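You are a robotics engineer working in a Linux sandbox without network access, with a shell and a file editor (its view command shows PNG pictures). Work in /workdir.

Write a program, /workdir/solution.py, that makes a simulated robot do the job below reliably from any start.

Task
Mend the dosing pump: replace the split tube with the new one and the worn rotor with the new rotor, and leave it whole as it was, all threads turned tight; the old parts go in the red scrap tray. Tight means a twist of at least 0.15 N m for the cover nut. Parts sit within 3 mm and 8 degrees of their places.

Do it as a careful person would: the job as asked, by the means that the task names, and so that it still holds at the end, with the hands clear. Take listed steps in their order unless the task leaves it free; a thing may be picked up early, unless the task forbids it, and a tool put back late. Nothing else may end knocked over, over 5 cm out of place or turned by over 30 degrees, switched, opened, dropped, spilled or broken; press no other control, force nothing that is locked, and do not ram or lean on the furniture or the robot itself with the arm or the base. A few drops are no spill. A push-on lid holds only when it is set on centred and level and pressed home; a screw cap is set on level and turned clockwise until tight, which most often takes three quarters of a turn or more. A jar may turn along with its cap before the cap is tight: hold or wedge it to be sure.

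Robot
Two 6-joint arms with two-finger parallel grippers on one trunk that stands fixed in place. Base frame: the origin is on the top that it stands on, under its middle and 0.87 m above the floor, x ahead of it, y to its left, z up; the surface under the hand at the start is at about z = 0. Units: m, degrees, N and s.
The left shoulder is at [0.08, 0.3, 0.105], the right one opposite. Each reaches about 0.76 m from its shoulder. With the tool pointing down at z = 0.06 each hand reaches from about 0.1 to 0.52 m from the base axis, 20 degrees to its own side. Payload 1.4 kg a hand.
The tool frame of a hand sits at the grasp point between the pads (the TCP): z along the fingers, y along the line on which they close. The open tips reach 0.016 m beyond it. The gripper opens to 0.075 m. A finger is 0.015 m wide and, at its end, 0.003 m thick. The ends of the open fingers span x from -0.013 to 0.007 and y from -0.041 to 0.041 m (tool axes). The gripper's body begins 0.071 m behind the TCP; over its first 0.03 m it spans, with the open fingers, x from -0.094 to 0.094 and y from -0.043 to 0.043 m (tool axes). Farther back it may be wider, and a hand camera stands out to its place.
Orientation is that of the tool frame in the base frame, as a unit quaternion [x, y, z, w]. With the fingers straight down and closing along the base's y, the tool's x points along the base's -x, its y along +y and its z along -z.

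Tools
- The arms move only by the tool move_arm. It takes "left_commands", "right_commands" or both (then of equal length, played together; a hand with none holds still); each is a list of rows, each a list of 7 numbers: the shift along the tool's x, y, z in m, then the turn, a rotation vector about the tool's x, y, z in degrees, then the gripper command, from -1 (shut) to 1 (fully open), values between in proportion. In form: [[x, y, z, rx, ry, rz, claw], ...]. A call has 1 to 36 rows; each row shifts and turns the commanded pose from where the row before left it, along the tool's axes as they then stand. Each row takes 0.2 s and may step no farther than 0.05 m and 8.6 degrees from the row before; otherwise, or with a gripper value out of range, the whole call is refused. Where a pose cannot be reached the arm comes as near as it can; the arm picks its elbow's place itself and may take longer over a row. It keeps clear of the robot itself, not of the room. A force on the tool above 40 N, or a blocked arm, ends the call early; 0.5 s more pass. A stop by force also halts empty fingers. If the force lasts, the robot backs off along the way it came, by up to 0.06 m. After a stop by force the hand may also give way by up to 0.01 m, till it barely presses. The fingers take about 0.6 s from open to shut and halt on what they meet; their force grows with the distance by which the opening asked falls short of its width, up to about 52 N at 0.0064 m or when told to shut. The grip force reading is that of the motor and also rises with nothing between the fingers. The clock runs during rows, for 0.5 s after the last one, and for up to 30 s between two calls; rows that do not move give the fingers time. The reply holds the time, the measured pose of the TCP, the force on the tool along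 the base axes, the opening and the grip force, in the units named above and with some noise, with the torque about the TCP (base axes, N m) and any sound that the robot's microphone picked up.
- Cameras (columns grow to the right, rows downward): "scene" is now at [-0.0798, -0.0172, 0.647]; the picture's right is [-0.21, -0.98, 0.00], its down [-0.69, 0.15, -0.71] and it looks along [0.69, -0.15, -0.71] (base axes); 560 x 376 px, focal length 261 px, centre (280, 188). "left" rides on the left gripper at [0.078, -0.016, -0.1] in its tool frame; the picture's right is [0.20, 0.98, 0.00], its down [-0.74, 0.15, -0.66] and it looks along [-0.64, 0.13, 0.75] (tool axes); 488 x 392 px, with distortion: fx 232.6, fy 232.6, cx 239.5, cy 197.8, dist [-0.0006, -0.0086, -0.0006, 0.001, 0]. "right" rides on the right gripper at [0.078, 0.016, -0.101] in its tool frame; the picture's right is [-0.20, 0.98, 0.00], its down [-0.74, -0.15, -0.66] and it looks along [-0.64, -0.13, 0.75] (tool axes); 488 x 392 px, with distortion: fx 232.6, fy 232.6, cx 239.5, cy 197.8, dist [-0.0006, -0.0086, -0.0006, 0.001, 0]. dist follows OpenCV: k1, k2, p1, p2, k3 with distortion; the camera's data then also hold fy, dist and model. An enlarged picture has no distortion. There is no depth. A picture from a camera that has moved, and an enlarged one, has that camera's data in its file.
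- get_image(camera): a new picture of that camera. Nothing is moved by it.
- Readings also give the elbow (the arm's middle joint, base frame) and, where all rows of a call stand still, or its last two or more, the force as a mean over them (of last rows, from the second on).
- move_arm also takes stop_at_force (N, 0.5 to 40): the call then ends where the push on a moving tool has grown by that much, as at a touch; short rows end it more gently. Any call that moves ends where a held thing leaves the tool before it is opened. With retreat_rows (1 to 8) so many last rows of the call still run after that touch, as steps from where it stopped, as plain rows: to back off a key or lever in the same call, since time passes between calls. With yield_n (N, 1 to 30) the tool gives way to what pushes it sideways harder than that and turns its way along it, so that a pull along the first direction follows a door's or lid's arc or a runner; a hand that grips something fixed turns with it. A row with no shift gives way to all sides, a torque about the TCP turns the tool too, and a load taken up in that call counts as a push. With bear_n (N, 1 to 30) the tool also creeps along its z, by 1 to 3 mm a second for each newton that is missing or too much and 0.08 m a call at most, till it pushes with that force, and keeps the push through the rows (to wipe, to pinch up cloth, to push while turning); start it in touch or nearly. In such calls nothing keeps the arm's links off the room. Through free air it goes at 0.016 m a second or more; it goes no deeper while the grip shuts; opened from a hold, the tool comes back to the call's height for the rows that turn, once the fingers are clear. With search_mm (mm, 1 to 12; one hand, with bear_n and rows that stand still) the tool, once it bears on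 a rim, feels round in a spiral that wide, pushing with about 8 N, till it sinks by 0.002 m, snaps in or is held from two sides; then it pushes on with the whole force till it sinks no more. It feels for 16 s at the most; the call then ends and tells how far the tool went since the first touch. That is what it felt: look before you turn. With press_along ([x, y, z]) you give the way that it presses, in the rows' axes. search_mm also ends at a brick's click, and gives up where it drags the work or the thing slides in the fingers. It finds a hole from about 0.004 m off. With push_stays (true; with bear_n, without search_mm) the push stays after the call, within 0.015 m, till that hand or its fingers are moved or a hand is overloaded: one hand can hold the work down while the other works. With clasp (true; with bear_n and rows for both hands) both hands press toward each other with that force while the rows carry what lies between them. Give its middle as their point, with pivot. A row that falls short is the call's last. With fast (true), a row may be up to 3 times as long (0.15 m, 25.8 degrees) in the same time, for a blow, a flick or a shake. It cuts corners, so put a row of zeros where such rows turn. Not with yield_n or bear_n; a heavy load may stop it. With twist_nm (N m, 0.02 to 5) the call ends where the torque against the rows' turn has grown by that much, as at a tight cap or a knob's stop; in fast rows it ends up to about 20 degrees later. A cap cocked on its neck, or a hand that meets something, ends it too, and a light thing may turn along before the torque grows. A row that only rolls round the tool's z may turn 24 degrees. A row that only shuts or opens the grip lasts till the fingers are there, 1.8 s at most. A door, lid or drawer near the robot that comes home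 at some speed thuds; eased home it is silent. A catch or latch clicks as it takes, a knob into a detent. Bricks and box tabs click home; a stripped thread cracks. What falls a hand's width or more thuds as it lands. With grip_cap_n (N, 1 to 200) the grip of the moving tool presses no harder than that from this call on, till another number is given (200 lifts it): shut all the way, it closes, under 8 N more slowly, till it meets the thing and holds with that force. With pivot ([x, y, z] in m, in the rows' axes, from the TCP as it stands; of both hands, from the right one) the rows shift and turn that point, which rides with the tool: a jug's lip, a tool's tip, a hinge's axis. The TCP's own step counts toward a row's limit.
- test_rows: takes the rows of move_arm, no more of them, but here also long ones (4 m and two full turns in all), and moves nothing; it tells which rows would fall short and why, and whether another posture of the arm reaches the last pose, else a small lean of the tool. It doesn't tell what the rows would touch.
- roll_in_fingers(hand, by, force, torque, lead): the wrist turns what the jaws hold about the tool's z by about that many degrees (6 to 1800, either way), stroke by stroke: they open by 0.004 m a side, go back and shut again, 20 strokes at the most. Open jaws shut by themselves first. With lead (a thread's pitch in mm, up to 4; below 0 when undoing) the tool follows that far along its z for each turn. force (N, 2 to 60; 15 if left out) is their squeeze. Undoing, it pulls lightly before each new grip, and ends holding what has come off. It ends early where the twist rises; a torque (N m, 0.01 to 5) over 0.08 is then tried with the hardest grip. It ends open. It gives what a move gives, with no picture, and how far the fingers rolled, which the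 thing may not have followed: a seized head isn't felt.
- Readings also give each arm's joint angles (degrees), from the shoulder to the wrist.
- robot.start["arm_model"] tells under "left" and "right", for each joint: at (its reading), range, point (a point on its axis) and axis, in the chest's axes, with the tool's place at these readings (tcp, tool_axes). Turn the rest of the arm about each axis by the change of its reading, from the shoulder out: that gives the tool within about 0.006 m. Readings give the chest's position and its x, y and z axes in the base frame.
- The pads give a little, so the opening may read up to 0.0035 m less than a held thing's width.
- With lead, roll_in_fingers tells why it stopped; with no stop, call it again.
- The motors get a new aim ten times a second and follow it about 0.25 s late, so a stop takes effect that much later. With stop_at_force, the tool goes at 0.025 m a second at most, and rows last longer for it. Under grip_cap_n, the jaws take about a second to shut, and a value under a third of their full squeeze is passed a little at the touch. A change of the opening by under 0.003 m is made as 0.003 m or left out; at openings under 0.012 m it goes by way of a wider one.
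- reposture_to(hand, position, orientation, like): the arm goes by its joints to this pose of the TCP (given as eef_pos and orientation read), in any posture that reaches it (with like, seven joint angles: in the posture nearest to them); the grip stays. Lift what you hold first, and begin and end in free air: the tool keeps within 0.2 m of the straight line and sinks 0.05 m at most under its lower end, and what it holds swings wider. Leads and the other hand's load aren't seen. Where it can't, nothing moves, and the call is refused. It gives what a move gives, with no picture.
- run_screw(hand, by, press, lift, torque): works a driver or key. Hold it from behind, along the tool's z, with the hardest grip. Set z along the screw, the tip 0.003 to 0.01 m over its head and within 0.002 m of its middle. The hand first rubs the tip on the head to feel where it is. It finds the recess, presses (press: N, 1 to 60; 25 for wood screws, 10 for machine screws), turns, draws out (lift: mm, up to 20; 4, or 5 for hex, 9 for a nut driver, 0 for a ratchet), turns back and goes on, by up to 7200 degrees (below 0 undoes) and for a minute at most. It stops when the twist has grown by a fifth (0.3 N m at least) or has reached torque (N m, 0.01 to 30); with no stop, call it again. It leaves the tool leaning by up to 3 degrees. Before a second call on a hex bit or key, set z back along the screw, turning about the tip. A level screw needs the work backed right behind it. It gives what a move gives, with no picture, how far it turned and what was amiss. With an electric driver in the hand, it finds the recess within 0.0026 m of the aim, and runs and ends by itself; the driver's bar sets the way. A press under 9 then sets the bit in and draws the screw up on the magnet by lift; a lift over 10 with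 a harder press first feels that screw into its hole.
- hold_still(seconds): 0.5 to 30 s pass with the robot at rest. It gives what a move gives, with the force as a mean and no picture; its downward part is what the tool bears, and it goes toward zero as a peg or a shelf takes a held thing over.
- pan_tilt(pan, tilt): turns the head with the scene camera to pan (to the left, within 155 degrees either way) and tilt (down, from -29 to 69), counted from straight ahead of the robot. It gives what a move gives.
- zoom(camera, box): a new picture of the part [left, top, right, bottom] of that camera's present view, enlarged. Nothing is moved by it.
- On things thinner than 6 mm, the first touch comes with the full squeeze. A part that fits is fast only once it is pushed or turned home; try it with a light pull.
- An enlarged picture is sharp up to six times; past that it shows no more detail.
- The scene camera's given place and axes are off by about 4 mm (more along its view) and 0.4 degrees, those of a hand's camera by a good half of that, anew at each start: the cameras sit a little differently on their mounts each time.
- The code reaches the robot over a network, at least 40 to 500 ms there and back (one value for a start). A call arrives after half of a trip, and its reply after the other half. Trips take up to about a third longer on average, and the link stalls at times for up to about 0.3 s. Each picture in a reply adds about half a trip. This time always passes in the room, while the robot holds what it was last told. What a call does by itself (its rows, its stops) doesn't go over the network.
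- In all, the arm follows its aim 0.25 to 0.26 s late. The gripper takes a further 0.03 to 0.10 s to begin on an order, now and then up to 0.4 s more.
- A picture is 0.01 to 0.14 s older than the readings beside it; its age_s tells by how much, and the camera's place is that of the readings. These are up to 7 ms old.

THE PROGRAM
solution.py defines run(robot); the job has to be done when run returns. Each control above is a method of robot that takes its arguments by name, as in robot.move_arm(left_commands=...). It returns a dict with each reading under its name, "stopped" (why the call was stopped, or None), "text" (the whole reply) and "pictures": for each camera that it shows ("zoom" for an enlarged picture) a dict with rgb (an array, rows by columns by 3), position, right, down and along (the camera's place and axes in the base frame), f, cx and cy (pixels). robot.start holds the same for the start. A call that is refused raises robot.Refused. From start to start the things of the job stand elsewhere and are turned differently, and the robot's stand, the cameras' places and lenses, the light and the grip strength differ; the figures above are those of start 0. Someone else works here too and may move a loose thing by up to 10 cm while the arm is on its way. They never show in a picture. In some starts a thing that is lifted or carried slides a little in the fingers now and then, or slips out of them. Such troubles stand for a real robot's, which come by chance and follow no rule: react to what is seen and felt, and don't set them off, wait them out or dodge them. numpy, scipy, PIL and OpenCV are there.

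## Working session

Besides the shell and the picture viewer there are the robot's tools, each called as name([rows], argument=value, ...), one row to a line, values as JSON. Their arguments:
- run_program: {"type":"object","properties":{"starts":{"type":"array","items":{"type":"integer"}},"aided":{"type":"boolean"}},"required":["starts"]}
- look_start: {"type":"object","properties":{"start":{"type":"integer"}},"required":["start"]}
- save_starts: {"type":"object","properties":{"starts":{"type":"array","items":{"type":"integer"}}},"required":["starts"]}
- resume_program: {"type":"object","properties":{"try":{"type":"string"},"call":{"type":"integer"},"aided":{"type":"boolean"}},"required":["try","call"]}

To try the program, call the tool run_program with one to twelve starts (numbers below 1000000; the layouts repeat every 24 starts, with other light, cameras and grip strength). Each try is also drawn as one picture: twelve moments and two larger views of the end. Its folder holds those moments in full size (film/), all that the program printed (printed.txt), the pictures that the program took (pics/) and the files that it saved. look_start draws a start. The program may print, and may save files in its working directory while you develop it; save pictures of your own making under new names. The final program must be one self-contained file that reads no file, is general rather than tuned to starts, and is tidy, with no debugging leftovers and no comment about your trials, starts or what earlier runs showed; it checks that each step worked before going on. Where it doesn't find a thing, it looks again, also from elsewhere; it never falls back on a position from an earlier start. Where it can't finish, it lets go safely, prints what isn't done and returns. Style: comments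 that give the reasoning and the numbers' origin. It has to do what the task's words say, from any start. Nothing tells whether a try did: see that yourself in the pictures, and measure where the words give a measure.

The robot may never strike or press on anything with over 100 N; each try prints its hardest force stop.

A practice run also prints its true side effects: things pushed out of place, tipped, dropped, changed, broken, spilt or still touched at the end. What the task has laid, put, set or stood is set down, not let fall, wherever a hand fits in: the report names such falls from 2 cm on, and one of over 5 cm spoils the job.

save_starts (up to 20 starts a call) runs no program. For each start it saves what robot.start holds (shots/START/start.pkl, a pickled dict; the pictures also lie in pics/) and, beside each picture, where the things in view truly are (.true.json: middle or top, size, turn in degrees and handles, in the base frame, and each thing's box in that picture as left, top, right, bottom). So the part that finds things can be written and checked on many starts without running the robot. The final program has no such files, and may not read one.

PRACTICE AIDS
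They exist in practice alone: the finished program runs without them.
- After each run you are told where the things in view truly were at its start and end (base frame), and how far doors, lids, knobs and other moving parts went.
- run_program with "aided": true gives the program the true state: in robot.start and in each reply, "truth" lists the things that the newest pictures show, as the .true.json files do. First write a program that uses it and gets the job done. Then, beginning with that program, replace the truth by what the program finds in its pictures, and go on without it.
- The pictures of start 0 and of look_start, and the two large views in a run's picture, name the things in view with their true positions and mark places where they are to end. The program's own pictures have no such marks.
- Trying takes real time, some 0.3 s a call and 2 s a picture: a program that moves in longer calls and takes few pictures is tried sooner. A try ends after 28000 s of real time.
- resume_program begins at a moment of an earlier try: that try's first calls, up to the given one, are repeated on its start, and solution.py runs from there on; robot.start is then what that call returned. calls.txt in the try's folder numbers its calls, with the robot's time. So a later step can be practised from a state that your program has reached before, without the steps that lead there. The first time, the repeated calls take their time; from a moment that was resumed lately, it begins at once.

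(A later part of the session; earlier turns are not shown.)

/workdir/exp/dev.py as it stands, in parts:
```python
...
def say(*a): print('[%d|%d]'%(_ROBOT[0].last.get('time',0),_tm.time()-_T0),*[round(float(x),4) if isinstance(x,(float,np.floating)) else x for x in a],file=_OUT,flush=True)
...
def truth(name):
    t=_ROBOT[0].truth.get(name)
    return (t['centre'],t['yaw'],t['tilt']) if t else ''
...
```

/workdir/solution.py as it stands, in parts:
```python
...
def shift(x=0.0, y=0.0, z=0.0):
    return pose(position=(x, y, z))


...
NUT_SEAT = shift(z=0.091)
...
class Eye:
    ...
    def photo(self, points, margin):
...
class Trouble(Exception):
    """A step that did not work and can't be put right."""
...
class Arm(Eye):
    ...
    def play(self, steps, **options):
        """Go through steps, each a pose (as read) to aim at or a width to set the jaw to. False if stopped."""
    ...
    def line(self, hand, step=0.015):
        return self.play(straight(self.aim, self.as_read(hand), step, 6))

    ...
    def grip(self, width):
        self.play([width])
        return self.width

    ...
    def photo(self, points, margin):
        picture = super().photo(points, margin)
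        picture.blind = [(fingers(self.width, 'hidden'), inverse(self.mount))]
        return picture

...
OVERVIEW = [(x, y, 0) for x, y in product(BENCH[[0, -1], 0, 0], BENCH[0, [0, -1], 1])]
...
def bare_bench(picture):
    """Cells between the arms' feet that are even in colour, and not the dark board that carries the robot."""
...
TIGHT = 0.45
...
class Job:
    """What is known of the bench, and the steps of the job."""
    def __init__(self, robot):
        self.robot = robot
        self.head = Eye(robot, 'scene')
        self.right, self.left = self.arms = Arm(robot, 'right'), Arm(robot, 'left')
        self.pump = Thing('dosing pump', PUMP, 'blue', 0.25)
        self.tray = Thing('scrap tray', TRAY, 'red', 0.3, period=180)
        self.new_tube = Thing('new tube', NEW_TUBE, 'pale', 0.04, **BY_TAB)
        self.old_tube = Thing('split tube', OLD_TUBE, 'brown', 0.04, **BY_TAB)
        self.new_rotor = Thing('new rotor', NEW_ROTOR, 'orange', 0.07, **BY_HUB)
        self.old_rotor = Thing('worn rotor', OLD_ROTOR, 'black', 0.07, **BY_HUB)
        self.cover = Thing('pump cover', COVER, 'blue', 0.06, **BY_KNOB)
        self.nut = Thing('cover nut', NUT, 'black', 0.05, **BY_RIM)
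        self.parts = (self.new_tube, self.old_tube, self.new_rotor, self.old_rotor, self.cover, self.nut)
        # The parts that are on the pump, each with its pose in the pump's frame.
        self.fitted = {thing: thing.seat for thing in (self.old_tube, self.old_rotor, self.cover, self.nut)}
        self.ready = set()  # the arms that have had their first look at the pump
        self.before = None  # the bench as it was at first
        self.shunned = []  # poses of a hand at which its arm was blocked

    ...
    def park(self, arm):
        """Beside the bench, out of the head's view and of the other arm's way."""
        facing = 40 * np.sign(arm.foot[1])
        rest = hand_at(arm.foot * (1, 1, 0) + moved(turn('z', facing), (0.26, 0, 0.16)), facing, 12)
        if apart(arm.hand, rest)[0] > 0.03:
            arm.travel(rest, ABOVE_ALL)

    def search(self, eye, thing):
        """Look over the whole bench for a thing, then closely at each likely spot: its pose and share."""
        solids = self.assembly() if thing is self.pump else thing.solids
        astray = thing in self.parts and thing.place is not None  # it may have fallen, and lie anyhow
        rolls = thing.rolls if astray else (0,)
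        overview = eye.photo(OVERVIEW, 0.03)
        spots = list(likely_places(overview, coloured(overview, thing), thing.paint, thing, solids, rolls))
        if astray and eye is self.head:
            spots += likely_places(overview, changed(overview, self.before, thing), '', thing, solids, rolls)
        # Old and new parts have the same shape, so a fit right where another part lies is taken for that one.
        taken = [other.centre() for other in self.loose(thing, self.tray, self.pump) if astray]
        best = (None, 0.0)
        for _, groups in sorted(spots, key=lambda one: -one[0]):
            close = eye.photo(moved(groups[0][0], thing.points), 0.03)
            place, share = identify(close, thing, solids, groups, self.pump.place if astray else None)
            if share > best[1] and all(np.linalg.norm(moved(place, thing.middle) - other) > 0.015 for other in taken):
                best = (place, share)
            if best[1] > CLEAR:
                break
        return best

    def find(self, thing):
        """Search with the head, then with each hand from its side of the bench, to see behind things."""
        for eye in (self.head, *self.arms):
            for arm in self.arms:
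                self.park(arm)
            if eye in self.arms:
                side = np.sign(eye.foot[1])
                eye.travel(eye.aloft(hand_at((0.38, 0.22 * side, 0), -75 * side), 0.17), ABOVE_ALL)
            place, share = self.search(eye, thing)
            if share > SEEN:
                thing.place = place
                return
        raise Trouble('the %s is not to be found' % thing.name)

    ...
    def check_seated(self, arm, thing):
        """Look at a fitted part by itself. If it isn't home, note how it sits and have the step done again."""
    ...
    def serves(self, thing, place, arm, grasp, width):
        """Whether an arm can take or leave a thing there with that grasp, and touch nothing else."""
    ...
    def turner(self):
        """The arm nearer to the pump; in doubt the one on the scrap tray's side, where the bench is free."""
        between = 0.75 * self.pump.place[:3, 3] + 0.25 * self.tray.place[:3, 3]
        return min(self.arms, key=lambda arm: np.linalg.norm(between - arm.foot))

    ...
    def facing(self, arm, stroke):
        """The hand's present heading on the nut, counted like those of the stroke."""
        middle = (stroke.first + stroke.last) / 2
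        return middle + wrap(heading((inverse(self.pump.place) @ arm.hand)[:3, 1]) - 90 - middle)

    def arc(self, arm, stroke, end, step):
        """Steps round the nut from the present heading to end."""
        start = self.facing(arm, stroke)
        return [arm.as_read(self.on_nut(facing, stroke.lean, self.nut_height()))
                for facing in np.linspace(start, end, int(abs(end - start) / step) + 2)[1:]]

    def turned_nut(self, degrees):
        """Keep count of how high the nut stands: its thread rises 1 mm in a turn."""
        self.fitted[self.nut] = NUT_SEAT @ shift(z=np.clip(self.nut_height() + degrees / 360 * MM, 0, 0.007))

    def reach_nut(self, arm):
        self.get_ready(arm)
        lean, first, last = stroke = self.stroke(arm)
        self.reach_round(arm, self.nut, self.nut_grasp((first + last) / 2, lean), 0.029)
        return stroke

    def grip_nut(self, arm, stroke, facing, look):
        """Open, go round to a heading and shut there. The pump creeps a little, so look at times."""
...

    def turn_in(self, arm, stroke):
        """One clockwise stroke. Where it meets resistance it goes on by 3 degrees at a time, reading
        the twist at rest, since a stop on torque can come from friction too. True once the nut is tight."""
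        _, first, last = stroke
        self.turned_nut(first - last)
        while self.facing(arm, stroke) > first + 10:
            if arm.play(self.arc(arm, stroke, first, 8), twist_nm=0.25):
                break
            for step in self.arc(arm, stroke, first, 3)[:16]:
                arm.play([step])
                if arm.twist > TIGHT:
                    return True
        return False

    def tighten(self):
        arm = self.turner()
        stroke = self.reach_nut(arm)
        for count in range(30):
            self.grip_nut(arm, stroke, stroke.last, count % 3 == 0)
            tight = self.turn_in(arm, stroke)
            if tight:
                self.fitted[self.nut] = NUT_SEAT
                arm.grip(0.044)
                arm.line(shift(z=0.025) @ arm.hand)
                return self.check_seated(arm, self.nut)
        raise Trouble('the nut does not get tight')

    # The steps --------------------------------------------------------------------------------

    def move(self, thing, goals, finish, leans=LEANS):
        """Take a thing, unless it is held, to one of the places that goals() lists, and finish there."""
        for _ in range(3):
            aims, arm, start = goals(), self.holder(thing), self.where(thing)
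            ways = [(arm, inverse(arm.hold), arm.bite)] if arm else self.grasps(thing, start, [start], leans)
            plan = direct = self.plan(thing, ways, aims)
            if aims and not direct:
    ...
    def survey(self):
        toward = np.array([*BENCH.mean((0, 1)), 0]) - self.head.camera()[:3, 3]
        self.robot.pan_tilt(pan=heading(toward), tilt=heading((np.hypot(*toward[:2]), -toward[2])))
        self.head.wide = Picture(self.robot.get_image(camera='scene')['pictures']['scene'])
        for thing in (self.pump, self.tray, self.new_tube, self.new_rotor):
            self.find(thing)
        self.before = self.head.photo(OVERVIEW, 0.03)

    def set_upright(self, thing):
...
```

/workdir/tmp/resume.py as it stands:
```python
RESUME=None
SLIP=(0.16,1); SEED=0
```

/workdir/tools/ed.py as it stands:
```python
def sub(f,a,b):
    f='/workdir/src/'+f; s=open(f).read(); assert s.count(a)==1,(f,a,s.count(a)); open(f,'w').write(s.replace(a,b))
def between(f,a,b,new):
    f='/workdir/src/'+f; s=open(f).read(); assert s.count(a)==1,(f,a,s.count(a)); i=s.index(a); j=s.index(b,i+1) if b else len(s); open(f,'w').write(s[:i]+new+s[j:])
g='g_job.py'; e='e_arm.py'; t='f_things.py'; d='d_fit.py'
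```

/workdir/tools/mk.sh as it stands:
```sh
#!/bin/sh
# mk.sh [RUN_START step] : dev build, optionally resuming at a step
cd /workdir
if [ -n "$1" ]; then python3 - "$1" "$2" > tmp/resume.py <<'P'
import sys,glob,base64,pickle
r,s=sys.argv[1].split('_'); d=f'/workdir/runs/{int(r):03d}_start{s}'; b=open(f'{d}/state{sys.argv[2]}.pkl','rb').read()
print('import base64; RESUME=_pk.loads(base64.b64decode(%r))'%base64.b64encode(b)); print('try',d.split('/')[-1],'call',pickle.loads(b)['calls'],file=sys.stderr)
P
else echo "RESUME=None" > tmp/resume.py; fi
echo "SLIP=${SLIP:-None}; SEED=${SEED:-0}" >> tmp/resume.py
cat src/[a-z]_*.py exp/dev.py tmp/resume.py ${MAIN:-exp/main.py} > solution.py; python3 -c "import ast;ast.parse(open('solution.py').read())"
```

```bash
cd /workdir/tools; python3 - <<'P'
from ed import *
sub(g,'''        for arm in self.arms:
            self.park(arm)
        overview = self.head.photo(OVERVIEW, 0.03)
        bare = bare_bench(overview)
''','''        overview = self.overview()
        bare = bare_bench(overview)
''')
sub(g,'''    def search(self, eye''','''    def overview(self):
        """The whole bench with the arms out of the way. A load isn't taken aside for it; then the last one serves."""
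        if not any(arm.load for arm in self.arms):
            for arm in self.arms:
                self.park(arm)
            self.latest = self.head.photo(OVERVIEW, 0.03)
        return self.latest

    def search(self, eye''')
sub(g,"        self.before = None  # the bench as it was at first\n","        self.before = self.latest = None  # the head's first and last picture of the whole bench\n")
sub(g,"        self.before = self.head.photo(OVERVIEW, 0.03)\n","        self.before = self.overview()\n")
between(g,'    def turn_in(self','    # The steps','''    def turn_in(self, arm, stroke):
        """One clockwise stroke. True once the nut is tight.

        A stop on torque can come from the joints' friction too. So from there it goes on by 3 degrees
        at a time, reading the twist at rest, and after 48 degrees without a rise it speeds up again.
        """
        self.turned_nut(stroke.first - stroke.last)
        for _ in range(6):
            if self.facing(arm, stroke) < stroke.first + 10 \\
                    or arm.play(self.arc(arm, stroke, stroke.first, 8), twist_nm=0.25):
                break
            for step in self.arc(arm, stroke, stroke.first, 3)[:16]:
                arm.play([step])
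                say('cinch', arm.twist, truth('cover nut'), truth('dosing pump'))
                if arm.twist > TIGHT:
                    return True
        return False

    def tighten(self):
        arm = self.turner()
        stroke = self.reach_nut(arm)
        for count in range(30):
            self.grip_nut(arm, stroke, stroke.last, count % 3 == 0)
            say('tighten', count, arm.twist, arm.width, truth('cover nut'), truth('dosing pump'))
            if self.turn_in(arm, stroke):
                self.fitted[self.nut] = NUT_SEAT
                arm.grip(0.044)
                arm.line(shift(z=0.025) @ arm.hand)
                return self.check_seated(arm, self.nut)
        raise Trouble('the nut does not get tight')

''')
P
cd ..; sed -i 's/J.before.camera=RESUME\[.head.\]/&; J.latest=J.before/' exp/main.py; cat >> exp/main.py <<'P'
if LEFT: Job.turner=lambda self:self.left
P
sed -i 's/SEED=${SEED:-0}"/SEED=${SEED:-0}; LEFT=${LEFT:-0}"/' tools/mk.sh; LEFT=1 tools/mk.sh; tail -3 solution.py | cut -c1-150
```

```text
    _run(R)
    say('END',*[(n,truth(n)) for n in('dosing pump','new tube','new rotor','pump cover','cover nut')])
if LEFT: Job.turner=lambda self:self.left
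```

run_program(starts=[121,125,129,130], aided=true)

```text
start 121: the program ran to its end; ended at 836 s after 584 calls; force stops 0; side effects: none; picture: runs/027_start121/film.png
truly, at the start (base frame, m): dosing pump middle [0.364, -0.018, 0.051], turned -105.0 degrees; new tube middle [0.391, 0.214, 0.021], turned 144.0 degrees; new rotor middle [0.268, 0.255, 0.016], turned -53.0 degrees; pump cover middle [0.374, -0.02, 0.069], turned -105.0 degrees; cover nut middle [0.37, -0.019, 0.1], turned -105.0 degrees; split tube middle [0.354, -0.015, 0.063], turned -105.0 degrees; worn rotor middle [0.37, -0.019, 0.058], turned -105.0 degrees; red scrap tray top [0.399, -0.257, 0.004], turned -88.0 degrees; scrap tray middle [0.399, -0.257, 0.016], turned -88.0 degrees; spares tray middle [0.381, 0.252, 0.006], turned -97.0 degrees; pump leaflet middle [0.753, 0.066, 0.133], turned -108.0 degrees
truly, at the end (base frame, m): dosing pump middle [0.364, -0.018, 0.051], turned -105.0 degrees; new tube middle [0.354, -0.016, 0.063], turned -105.0 degrees; new rotor middle [0.37, -0.02, 0.058], turned -105.0 degrees; pump cover middle [0.374, -0.021, 0.069], turned -105.0 degrees; cover nut middle [0.37, -0.019, 0.1], turned 6.0 degrees; split tube middle [0.368, -0.26, 0.021], turned 77.0 degrees; worn rotor middle [0.461, -0.257, 0.016], turned -103.0 degrees; red scrap tray top [0.399, -0.257, 0.004], turned -88.0 degrees; spares tray middle [0.381, 0.252, 0.006], turned -97.0 degrees; scrap tray middle [0.399, -0.257, 0.016], turned -88.0 degrees
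The pump is mended, and the old parts are in the scrap tray.

start 125: the program ran to its end; ended at 638 s after 504 calls; force stops 0; side effects: none; picture: runs/027_start125/film.png
truly, at the start (base frame, m): dosing pump middle [0.222, -0.012, 0.051], turned -112.0 degrees; new tube middle [0.429, 0.31, 0.021], turned -176.0 degrees; new rotor middle [0.27, 0.202, 0.016], turned -55.0 degrees; pump cover middle [0.232, -0.016, 0.069], turned -112.0 degrees; cover nut middle [0.228, -0.014, 0.1], turned -112.0 degrees; split tube middle [0.213, -0.008, 0.063], turned -112.0 degrees; worn rotor middle [0.228, -0.014, 0.058], turned -112.0 degrees; red scrap tray top [0.486, -0.152, 0.004], turned -67.0 degrees; spares tray middle [0.335, 0.248, 0.006], turned -90.0 degrees; scrap tray middle [0.486, -0.152, 0.016], turned -67.0 degrees; pump leaflet middle [0.748, 0.1, 0.133], turned -94.0 degrees
truly, at the end (base frame, m): dosing pump middle [0.222, -0.012, 0.051], turned -112.0 degrees; new tube middle [0.214, -0.008, 0.063], turned -112.0 degrees; new rotor middle [0.228, -0.014, 0.058], turned -112.0 degrees; pump cover middle [0.233, -0.016, 0.069], turned -111.0 degrees; cover nut middle [0.228, -0.014, 0.1], turned -119.0 degrees; split tube middle [0.515, -0.142, 0.021], turned -59.0 degrees; worn rotor middle [0.432, -0.182, 0.016], turned 121.0 degrees; red scrap tray top [0.486, -0.152, 0.004], turned -67.0 degrees; spares tray middle [0.335, 0.248, 0.006], turned -90.0 degrees; scrap tray middle [0.486, -0.152, 0.016], turned -67.0 degrees
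The pump is mended, and the old parts are in the scrap tray.

start 129: the program ran to its end; ended at 733 s after 537 calls; force stops 0; side effects: none; picture: runs/027_start129/film.png
truly, at the start (base frame, m): dosing pump middle [0.224, 0.004, 0.051], turned -106.0 degrees; new tube middle [0.359, 0.225, 0.021], turned -13.0 degrees; new rotor middle [0.252, 0.258, 0.016], turned 68.0 degrees; pump cover middle [0.234, 0.001, 0.069], turned -106.0 degrees; cover nut middle [0.229, 0.002, 0.1], turned -106.0 degrees; split tube middle [0.214, 0.007, 0.063], turned -106.0 degrees; worn rotor middle [0.229, 0.002, 0.058], turned -106.0 degrees; red scrap tray top [0.355, -0.255, 0.004], turned -96.0 degrees; spares tray middle [0.369, 0.257, 0.006], turned -93.0 degrees; scrap tray middle [0.355, -0.255, 0.016], turned -96.0 degrees; pump leaflet middle [0.749, 0.041, 0.133], turned -69.0 degrees
truly, at the end (base frame, m): dosing pump middle [0.224, 0.004, 0.051], turned -106.0 degrees; new tube middle [0.214, 0.007, 0.063], turned -106.0 degrees; new rotor middle [0.23, 0.002, 0.058], turned -107.0 degrees; pump cover middle [0.234, 0.001, 0.069], turned -106.0 degrees; cover nut middle [0.23, 0.002, 0.1], turned -141.0 degrees; split tube middle [0.324, -0.249, 0.021], turned 98.0 degrees; worn rotor middle [0.416, -0.263, 0.016], turned 95.0 degrees; red scrap tray top [0.355, -0.255, 0.004], turned -96.0 degrees; spares tray middle [0.369, 0.257, 0.006], turned -93.0 degrees; scrap tray middle [0.355, -0.255, 0.016], turned -96.0 degrees
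The pump is mended, and the old parts are in the scrap tray.

start 130: the program ran to its end; ended at 827 s after 682 calls; force stops 0; side effects: none; picture: runs/027_start130/film.png
truly, at the start (base frame, m): dosing pump middle [0.391, -0.026, 0.051], turned -70.0 degrees; new tube middle [0.349, 0.217, 0.021], turned 57.0 degrees; new rotor middle [0.477, 0.201, 0.016], turned 110.0 degrees; pump cover middle [0.401, -0.022, 0.069], turned -70.0 degrees; cover nut middle [0.396, -0.023, 0.1], turned -70.0 degrees; split tube middle [0.381, -0.029, 0.063], turned -70.0 degrees; worn rotor middle [0.396, -0.023, 0.058], turned -70.0 degrees; red scrap tray top [0.345, -0.255, 0.004], turned -79.0 degrees; spares tray middle [0.378, 0.231, 0.006], turned -84.0 degrees; scrap tray middle [0.345, -0.255, 0.016], turned -79.0 degrees; pump leaflet middle [0.717, 0.068, 0.133], turned -101.0 degrees
truly, at the end (base frame, m): dosing pump middle [0.392, -0.026, 0.051], turned -70.0 degrees; new tube middle [0.383, -0.03, 0.063], turned -70.0 degrees; new rotor middle [0.398, -0.024, 0.058], turned 110.0 degrees; pump cover middle [0.402, -0.023, 0.069], turned -69.0 degrees; cover nut middle [0.397, -0.024, 0.1], turned -81.0 degrees; split tube middle [0.319, -0.26, 0.021], turned 91.0 degrees; worn rotor middle [0.407, -0.244, 0.016], turned 90.0 degrees; red scrap tray top [0.345, -0.255, 0.004], turned -79.0 degrees; scrap tray middle [0.345, -0.255, 0.016], turned -79.0 degrees; spares tray middle [0.378, 0.231, 0.006], turned -84.0 degrees
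The pump is mended, and the old parts are in the scrap tray.
```

```bash
cd /workdir; ls; wc -l src/*; cat tools/final.sh; cat tools/mk.sh; python3 tools/sum.py 27 | tail -40
```

```text
exp
old
pics
runs
shots
solution.py
src
start0
tmp
tools
   11 src/0_head.txt
   75 src/a_geom.py
   71 src/b_solids.py
   75 src/c_models.py
  236 src/d_fit.py
  218 src/e_arm.py
  150 src/f_things.py
  718 src/g_job.py
 1554 total
#!/bin/sh
cd /workdir
cat src/0_head.txt src/[a-z]_*.py | grep -vE '^\s*(say|trace|checkpoint)\(' > solution.py
python3 - <<'Q'
import ast,re,collections
s=open('solution.py').read(); t=ast.parse(s)
for i,l in enumerate(s.split('\n'),1):
    if len(l)>120: print('long',i,len(l))
loads=collections.Counter(n.id if isinstance(n,ast.Name) else n.attr for n in ast.walk(t) if isinstance(n,(ast.Name,ast.Attribute)) and isinstance(n.ctx,ast.Load))
for n in ast.walk(t):
    k=n.name if isinstance(n,(ast.FunctionDef,ast.ClassDef)) else n.attr if isinstance(n,ast.Attribute) and isinstance(n.ctx,ast.Store) else n.id if isinstance(n,ast.Name) and isinstance(n.ctx,ast.Store) else None
    if k and not loads[k] and k not in('_','run','__init__'): print('unused',k,n.lineno)
for f in ast.walk(t):
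    if isinstance(f,ast.FunctionDef):
        L={n.id for n in ast.walk(f) if isinstance(n,ast.Name) and isinstance(n.ctx,ast.Load)}
        for k in {n.id for n in ast.walk(f) if isinstance(n,ast.Name) and isinstance(n.ctx,ast.Store)}|{a.arg for a in f.args.args}:
            if k not in L and k not in('_','self'): print('unused local',f.name,k)
print(len(s.split('\n')),'lines',[w for w in('truth','say(','trace(','six(','open(','pickle') if w in s])
Q
#!/bin/sh
# mk.sh [RUN_START step] : dev build, optionally resuming at a step
cd /workdir
if [ -n "$1" ]; then python3 - "$1" "$2" > tmp/resume.py <<'P'
import sys,glob,base64,pickle
r,s=sys.argv[1].split('_'); d=f'/workdir/runs/{int(r):03d}_start{s}'; b=open(f'{d}/state{sys.argv[2]}.pkl','rb').read()
print('import base64; RESUME=_pk.loads(base64.b64decode(%r))'%base64.b64encode(b)); print('try',d.split('/')[-1],'call',pickle.loads(b)['calls'],file=sys.stderr)
P
else echo "RESUME=None" > tmp/resume.py; fi
echo "SLIP=${SLIP:-None}; SEED=${SEED:-0}; LEFT=${LEFT:-0}" >> tmp/resume.py
cat src/[a-z]_*.py exp/dev.py tmp/resume.py ${MAIN:-exp/main.py} > solution.py; python3 -c "import ast;ast.parse(open('solution.py').read())"
121 | catches  | low {'load pump cover': 0.61} | stops 1 cinch 5 0.50
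      266 call 177 move_arm right hand out of reach, approached as far as the arm can: row 1 (row 1: the arm can't take 
      269 call 180 move_arm right hand out of reach, approached as far as the arm can: row 1 (row 1: the arm can't take 
      269 MISSED None carry < set_down < move < lay_by < take_off None
      271 call 181 move_arm right hand out of reach, approached as far as the arm can: row 2 (row 2: the arm can't take 
125 | catches  | low  | stops 1 cinch 4 0.51
129 | catches  | low  | stops 1 cinch 8 0.69
      446 MISSED None reach_round < move < put_in None
      449 call 345 move_arm left hand out of reach, approached as far as the arm can: row 4 (row 4: joint 4 at its end (
130 | catches cover>0:6 | low {'sight new rotor': 0.2} | stops 1 cinch 8 0.53
      395 MISSED new rotor sight < reach_round < move < put_in ([0.421, 0.238, 0.016], 108.0, 0)
      590 call 510 move_arm STOP stopped in row 8 (left hand): the held thing left the tool; the commanded pose is now t
      590 LOST cover nut ([0.431, 0.147, 0.013], -69.0, 0)
      590 MISSED cover nut check_load < take < move ([0.431, 0.147, 0.013], -69.0, 0)
      646 call 563 move_arm left hand out of reach, approached as far as the arm can: row 4 (row 4: joint 4 at its end (
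```

```bash
cd /workdir; cat src/0_head.txt src/a_geom.py src/b_solids.py src/c_models.py
```

```text
"""Mend the dosing pump: nut and cover off, worn rotor and split tube into the scrap tray, new tube and
rotor in, cover on, nut tight.

The arms' readings are off by millimetres and degrees, while the parts fit with about 1 mm of play.
So everything is measured against the things themselves: each has a model of a few convex solids,
whose outline is fitted to enlarged pictures. The head finds things on the bench; the camera on the
working hand then sees the pump and the part in the fingers in one view, and the last millimetres go
by feel. Each step is checked by the grip's width, the arm's give or a new look, and what went wrong
is found again and taken anew.
"""

from collections import namedtuple
from contextlib import suppress
from itertools import product, takewhile

import cv2
import numpy as np
from scipy.ndimage import gaussian_filter1d
from scipy.spatial import ConvexHull
from scipy.spatial.transform import Rotation

MM = 0.001
UP = np.array([0.0, 0.0, 1.0])


# ----------------------------------------------------------------------------------------------
# Poses are 4 x 4 matrices, lengths are metres, angles are degrees.
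# ----------------------------------------------------------------------------------------------

def pose(rotation=np.eye(3), position=(0, 0, 0)):
    out = np.eye(4)
    out[:3, :3] = rotation
    out[:3, 3] = position
    return out


def shift(x=0.0, y=0.0, z=0.0):
    return pose(position=(x, y, z))


def turn(axis, degrees):
    return pose(Rotation.from_euler(axis, degrees, degrees=True).as_matrix())


def inverse(a):
    return pose(a[:3, :3].T, -a[:3, :3].T @ a[:3, 3])


def rigid(a):
    """The same pose without the rounding errors that would grow from one look to the next."""
    return pose(Rotation.from_matrix(a[:3, :3]).as_matrix(), a[:3, 3])


def moved(a, points):
    return np.asarray(points) @ a[:3, :3].T + a[:3, 3]


def unit(v):
    return v / np.maximum(np.linalg.norm(v, axis=-1, keepdims=True), 1e-12)


def wrap(degrees, period=360.0):
    return (degrees + period / 2) % period - period / 2


def heading(v):
    return float(np.degrees(np.arctan2(v[1], v[0])))


def tilt(a):
    return float(np.degrees(np.arccos(np.clip(a[2, 2], -1, 1))))


def apart(a, b):
    """Distance and angle between two poses."""
    angle = Rotation.from_matrix(a[:3, :3].T @ b[:3, :3]).magnitude()
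    return float(np.linalg.norm(a[:3, 3] - b[:3, 3])), float(np.degrees(angle))


def straight(start, end, step, swing):
    """Evenly spaced poses that lead from start to end, by no more than step and swing at a time."""
    distance, angle = apart(start, end)
    count = int(max(distance / step, angle / swing)) + 1
    spin = Rotation.from_matrix(end[:3, :3] @ start[:3, :3].T).as_rotvec()
    return [pose(Rotation.from_rotvec(spin * k).as_matrix() @ start[:3, :3], start[:3, 3] + (end - start)[:3, 3] * k)
            for k in np.arange(1, count + 1) / count]


# ----------------------------------------------------------------------------------------------
# Shapes. A thing is a list of convex solids, each of one paint, given in millimetres.
# ----------------------------------------------------------------------------------------------

class Solid:
    def __init__(self, paint, points):
        self.paint = paint
        self.points = np.asarray(points, float) * MM
        planes = ConvexHull(self.points).equations
        self.planes = planes[np.unique(planes.round(6), axis=0, return_index=True)[1]]
        self.centre = self.points.mean(0)
        self.radius = np.linalg.norm(self.points - self.centre, axis=1).max()

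    def entry(self, eye, rays):
        """Which unit rays from the eye enter the solid, and how far along."""
        to = self.centre - eye
        near = np.flatnonzero(to @ to - (rays @ to) ** 2 < self.radius ** 2)
        slope = rays[near] @ self.planes[:, :3].T
        at = -(self.planes[:, :3] @ eye + self.planes[:, 3]) / np.where(slope == 0, 1e-12, slope)
        enter = np.where(slope < 0, at, -np.inf).max(1)
        leave = np.where(slope >= 0, at, np.inf).min(1)
        hit = (enter < leave) & (enter > 0)
        return near[hit], enter[hit]

    def gap(self, points):
        """How far points lie outside the solid, at least; below zero inside it."""
        return (points @ self.planes[:, :3].T + self.planes[:, 3]).max(1)


def block(paint, x, y, z):
    return Solid(paint, list(product(x, y, z)))


def slab(paint, x, y, z, corner, bevel, arc=5):
    """A block with its upright edges rounded by corner and the rest by bevel."""
    points = []
    for quarter, (sx, sy) in enumerate(((1, 1), (0, 1), (0, 0), (1, 0))):
        middle = np.array([x[sx] - (2 * sx - 1) * corner, y[sy] - (2 * sy - 1) * corner])
        for a, b in product(np.radians(90 * quarter + np.linspace(0, 90, arc)), np.radians((0, 30, 60, 90))):
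            px, py = middle + (corner - bevel * (1 - np.cos(b))) * np.array([np.cos(a), np.sin(a)])
            points += [(px, py, z[0] + bevel * (1 - np.sin(b))), (px, py, z[1] - bevel * (1 - np.sin(b)))]
    return Solid(paint, np.unique(np.round(points, 6), axis=0))


def disc(paint, x, y, radius, z, bevel=0.0):
    return slab(paint, (x - radius, x + radius), (y - radius, y + radius), z, radius, bevel, arc=9)


def pipe(paint, path, radii):
    """Round pieces along a level path, with one radius for each of its points."""
    path = np.asarray(path, float)
    across = unit(np.cross(np.gradient(path, axis=0), UP))
    a = np.radians(np.arange(0, 360, 20))[:, None]
    rings = [p + r * (np.cos(a) * side + np.sin(a) * UP) for p, side, r in zip(path, across, radii)]
    return [Solid(paint, np.vstack(pair)) for pair in zip(rings, rings[1:])]


def horseshoe(radius, end, step):
    """A half circle on the side of +y with two straight legs down to y = end."""
    bend = [(radius * np.cos(a), radius * np.sin(a)) for a in np.radians(np.arange(0, 181, step))]
    return [(radius, end), *bend, (-radius, end)]


def placed(solids, at):
    return [Solid(s.paint, moved(at, s.points) / MM) for s in solids]


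def corners(solids):
    return np.vstack([s.points for s in solids])


# ----------------------------------------------------------------------------------------------
# The pump and its parts, with sizes measured from close pictures. All of them have their origin
# at the bottom of the pump's axis; x runs along the tube's bar and y from the bar to the bend.
# Paints named in PAINTS are told by their colour, 'hidden' only covers up what lies behind it,
# and any other paint shows as an edge of whatever colour.
# ----------------------------------------------------------------------------------------------

def housing():
    # The body's lower edge is lost in its own shadow, and a label breaks up its front.
    solids = [slab('blue', (-60, 60), (-76, 64), (8, 46), 6, 6), slab('hidden', (-60, 60), (-76, 64), (4, 14), 6, 0),
              block('hidden', (-41, 41), (-76.3, -75), (10, 36)), block('plate', (-82, 82), (-57.4, 49.2), (0, 4.5))]
    solids += [disc('bolt', x, y, 4.1, (8.2, 8.5)) for x, y in product((-71, 71), (-48, 38))]
    cuts = list(zip(horseshoe(40.6, -45, 10), horseshoe(46.7, -45, 10)))
    for near, far in zip(cuts, cuts[1:]):
        for paint, heights in (('blue', (45, 58.9)), ('crest', (58.9, 59))):
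            solids.append(Solid(paint, [(x, y, z) for (x, y), z in product(near + far, heights)]))
    for x, y in (((45, 49), (-63, -46)), ((-49, -45), (-63, -46)), ((-18, 18), (-62, -58.2))):
        solids += [block('blue', x, y, (45, 53.6)), block('crest', x, y, (53.6, 53.7))]
    # The shaft mirrors the body; only its shoulder and the thread on top of it are bright.
    shoulder = [(x * r, y * r, z) for x, y, (r, z) in product((-1, 1), (-1, 1), ((5.45, 65.5), (3.5, 68)))]
    return solids + [block('blue', (-5.45, 5.45), (-5.45, 5.45), (45, 65.5)), Solid('pale', shoulder),
                     disc('hidden', 0, 0, 3, (68, 89)), disc('pale', 0, 0, 3, (89, 101.5), 1)]


def cassette(hose):
    """The tube on its bar, with a tab to hold it by and two barbs."""
    path = [(x, y, 6) for x, y in [(33.5, -48), *horseshoe(33.5, -6, 15), (-33.5, -48)]]
    solids = [slab('pale', (-44, 44), (-57, -46), (0, 14), 1.5, 1.5),
              slab('pale', (-13, 13), (-57, -46), (10, 36), 2, 2), *pipe(hose, path, [6] * len(path))]
    for x, (ys, radii) in product((-33.5, 33.5), (((-74, -68), (3, 4.6)), ((-68, -62), (3.4, 4.6)),
                                                  ((-62, -54), (3.4, 3.4)))):
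        solids += pipe('pale', [(x, y, 7) for y in ys], radii)
    return solids


def rotor(paint, rollers):
    """Two plates on a hub with a square hole, and a roller between them at either end."""
    solids = [slab(paint, (-25, 25), (-10, 10), (14, 24), 8, 0.9), slab(paint, (-25, 25), (-10, 10), (0, 3), 8, 0.9),
              block(paint, (-7.6, 7.6), (-10, 10), (1, 20)), block('hole', (-6, 6), (-6, 6), (-0.05, 0.1)),
              block('hole', (-6, 6), (-6, 6), (23.9, 24.05))]
    for x in (-17, 17):
        solids += [disc('pin', x, 0, 2.5, (23.7, 24.1)), disc(rollers, x, 0, 9, (3, 14))]
    return solids


def hood():
    """The clear cover with its blue knob; of the skirt only the two ends show as edges."""
    return [Solid('glass', [(x, y, z) for (x, y), z in product(horseshoe(51, -42, 6), (28, 31))]),
            block('glass', (48, 51), (-42, -32), (0, 29)), block('glass', (-51, -48), (-42, -32), (0, 29)),
            disc('blue', 0, 0, 19, (31, 45), 0.5), disc('hole', 0, 0, 3.6, (44.7, 45.05))]


def fingers(width, paint):
    """Both fingers in the tool frame, as two wedges each, and the gripper's body behind them."""
    solids = [block('hidden', (-30, 6), (-90, 90), (-80, -37))]
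    for side in (1, -1):
        cuts = [[(x, side * (width / MM / 2 + y), z) for x in xs for y in (0, thick)]
                for xs, thick, z in (((-5.1, 6.7), 2.9, 14.8), ((-26.2, 6.5), 7.7, -12.1), ((-42, 6.8), 24.6, -53.7))]
        solids += [Solid(paint, cuts[0] + cuts[1]), Solid(paint, cuts[1] + cuts[2])]
    return solids


PUMP = housing()
NEW_TUBE, OLD_TUBE = cassette('pale'), cassette('brown')
NEW_ROTOR, OLD_ROTOR = rotor('orange', 'pale'), rotor('worn', 'black')
COVER = hood()
NUT = [Solid('black', corners([disc('', 0, 0, 14.7, (0, 15), 0.5), disc('', 0, 0, 13, (17, 17.95))]) / MM),
       disc('black top', 0, 0, 13, (17.9, 18)), disc('hole', 0, 0, 3.4, (-0.05, 0.1))]
TRAY = [Solid('red', corners([slab('', (-80, 80), (-108.5, 108.5), (28, 32), 13, 1.5),
                              slab('', (-77, 77), (-106.5, 106.5), (0, 4), 6, 1.5)]) / MM)]
TRAY_FLOOR = np.array([0.075, 0.104])  # half its length and width
DECK = shift(z=0.046)
NUT_SEAT = shift(z=0.091)
```

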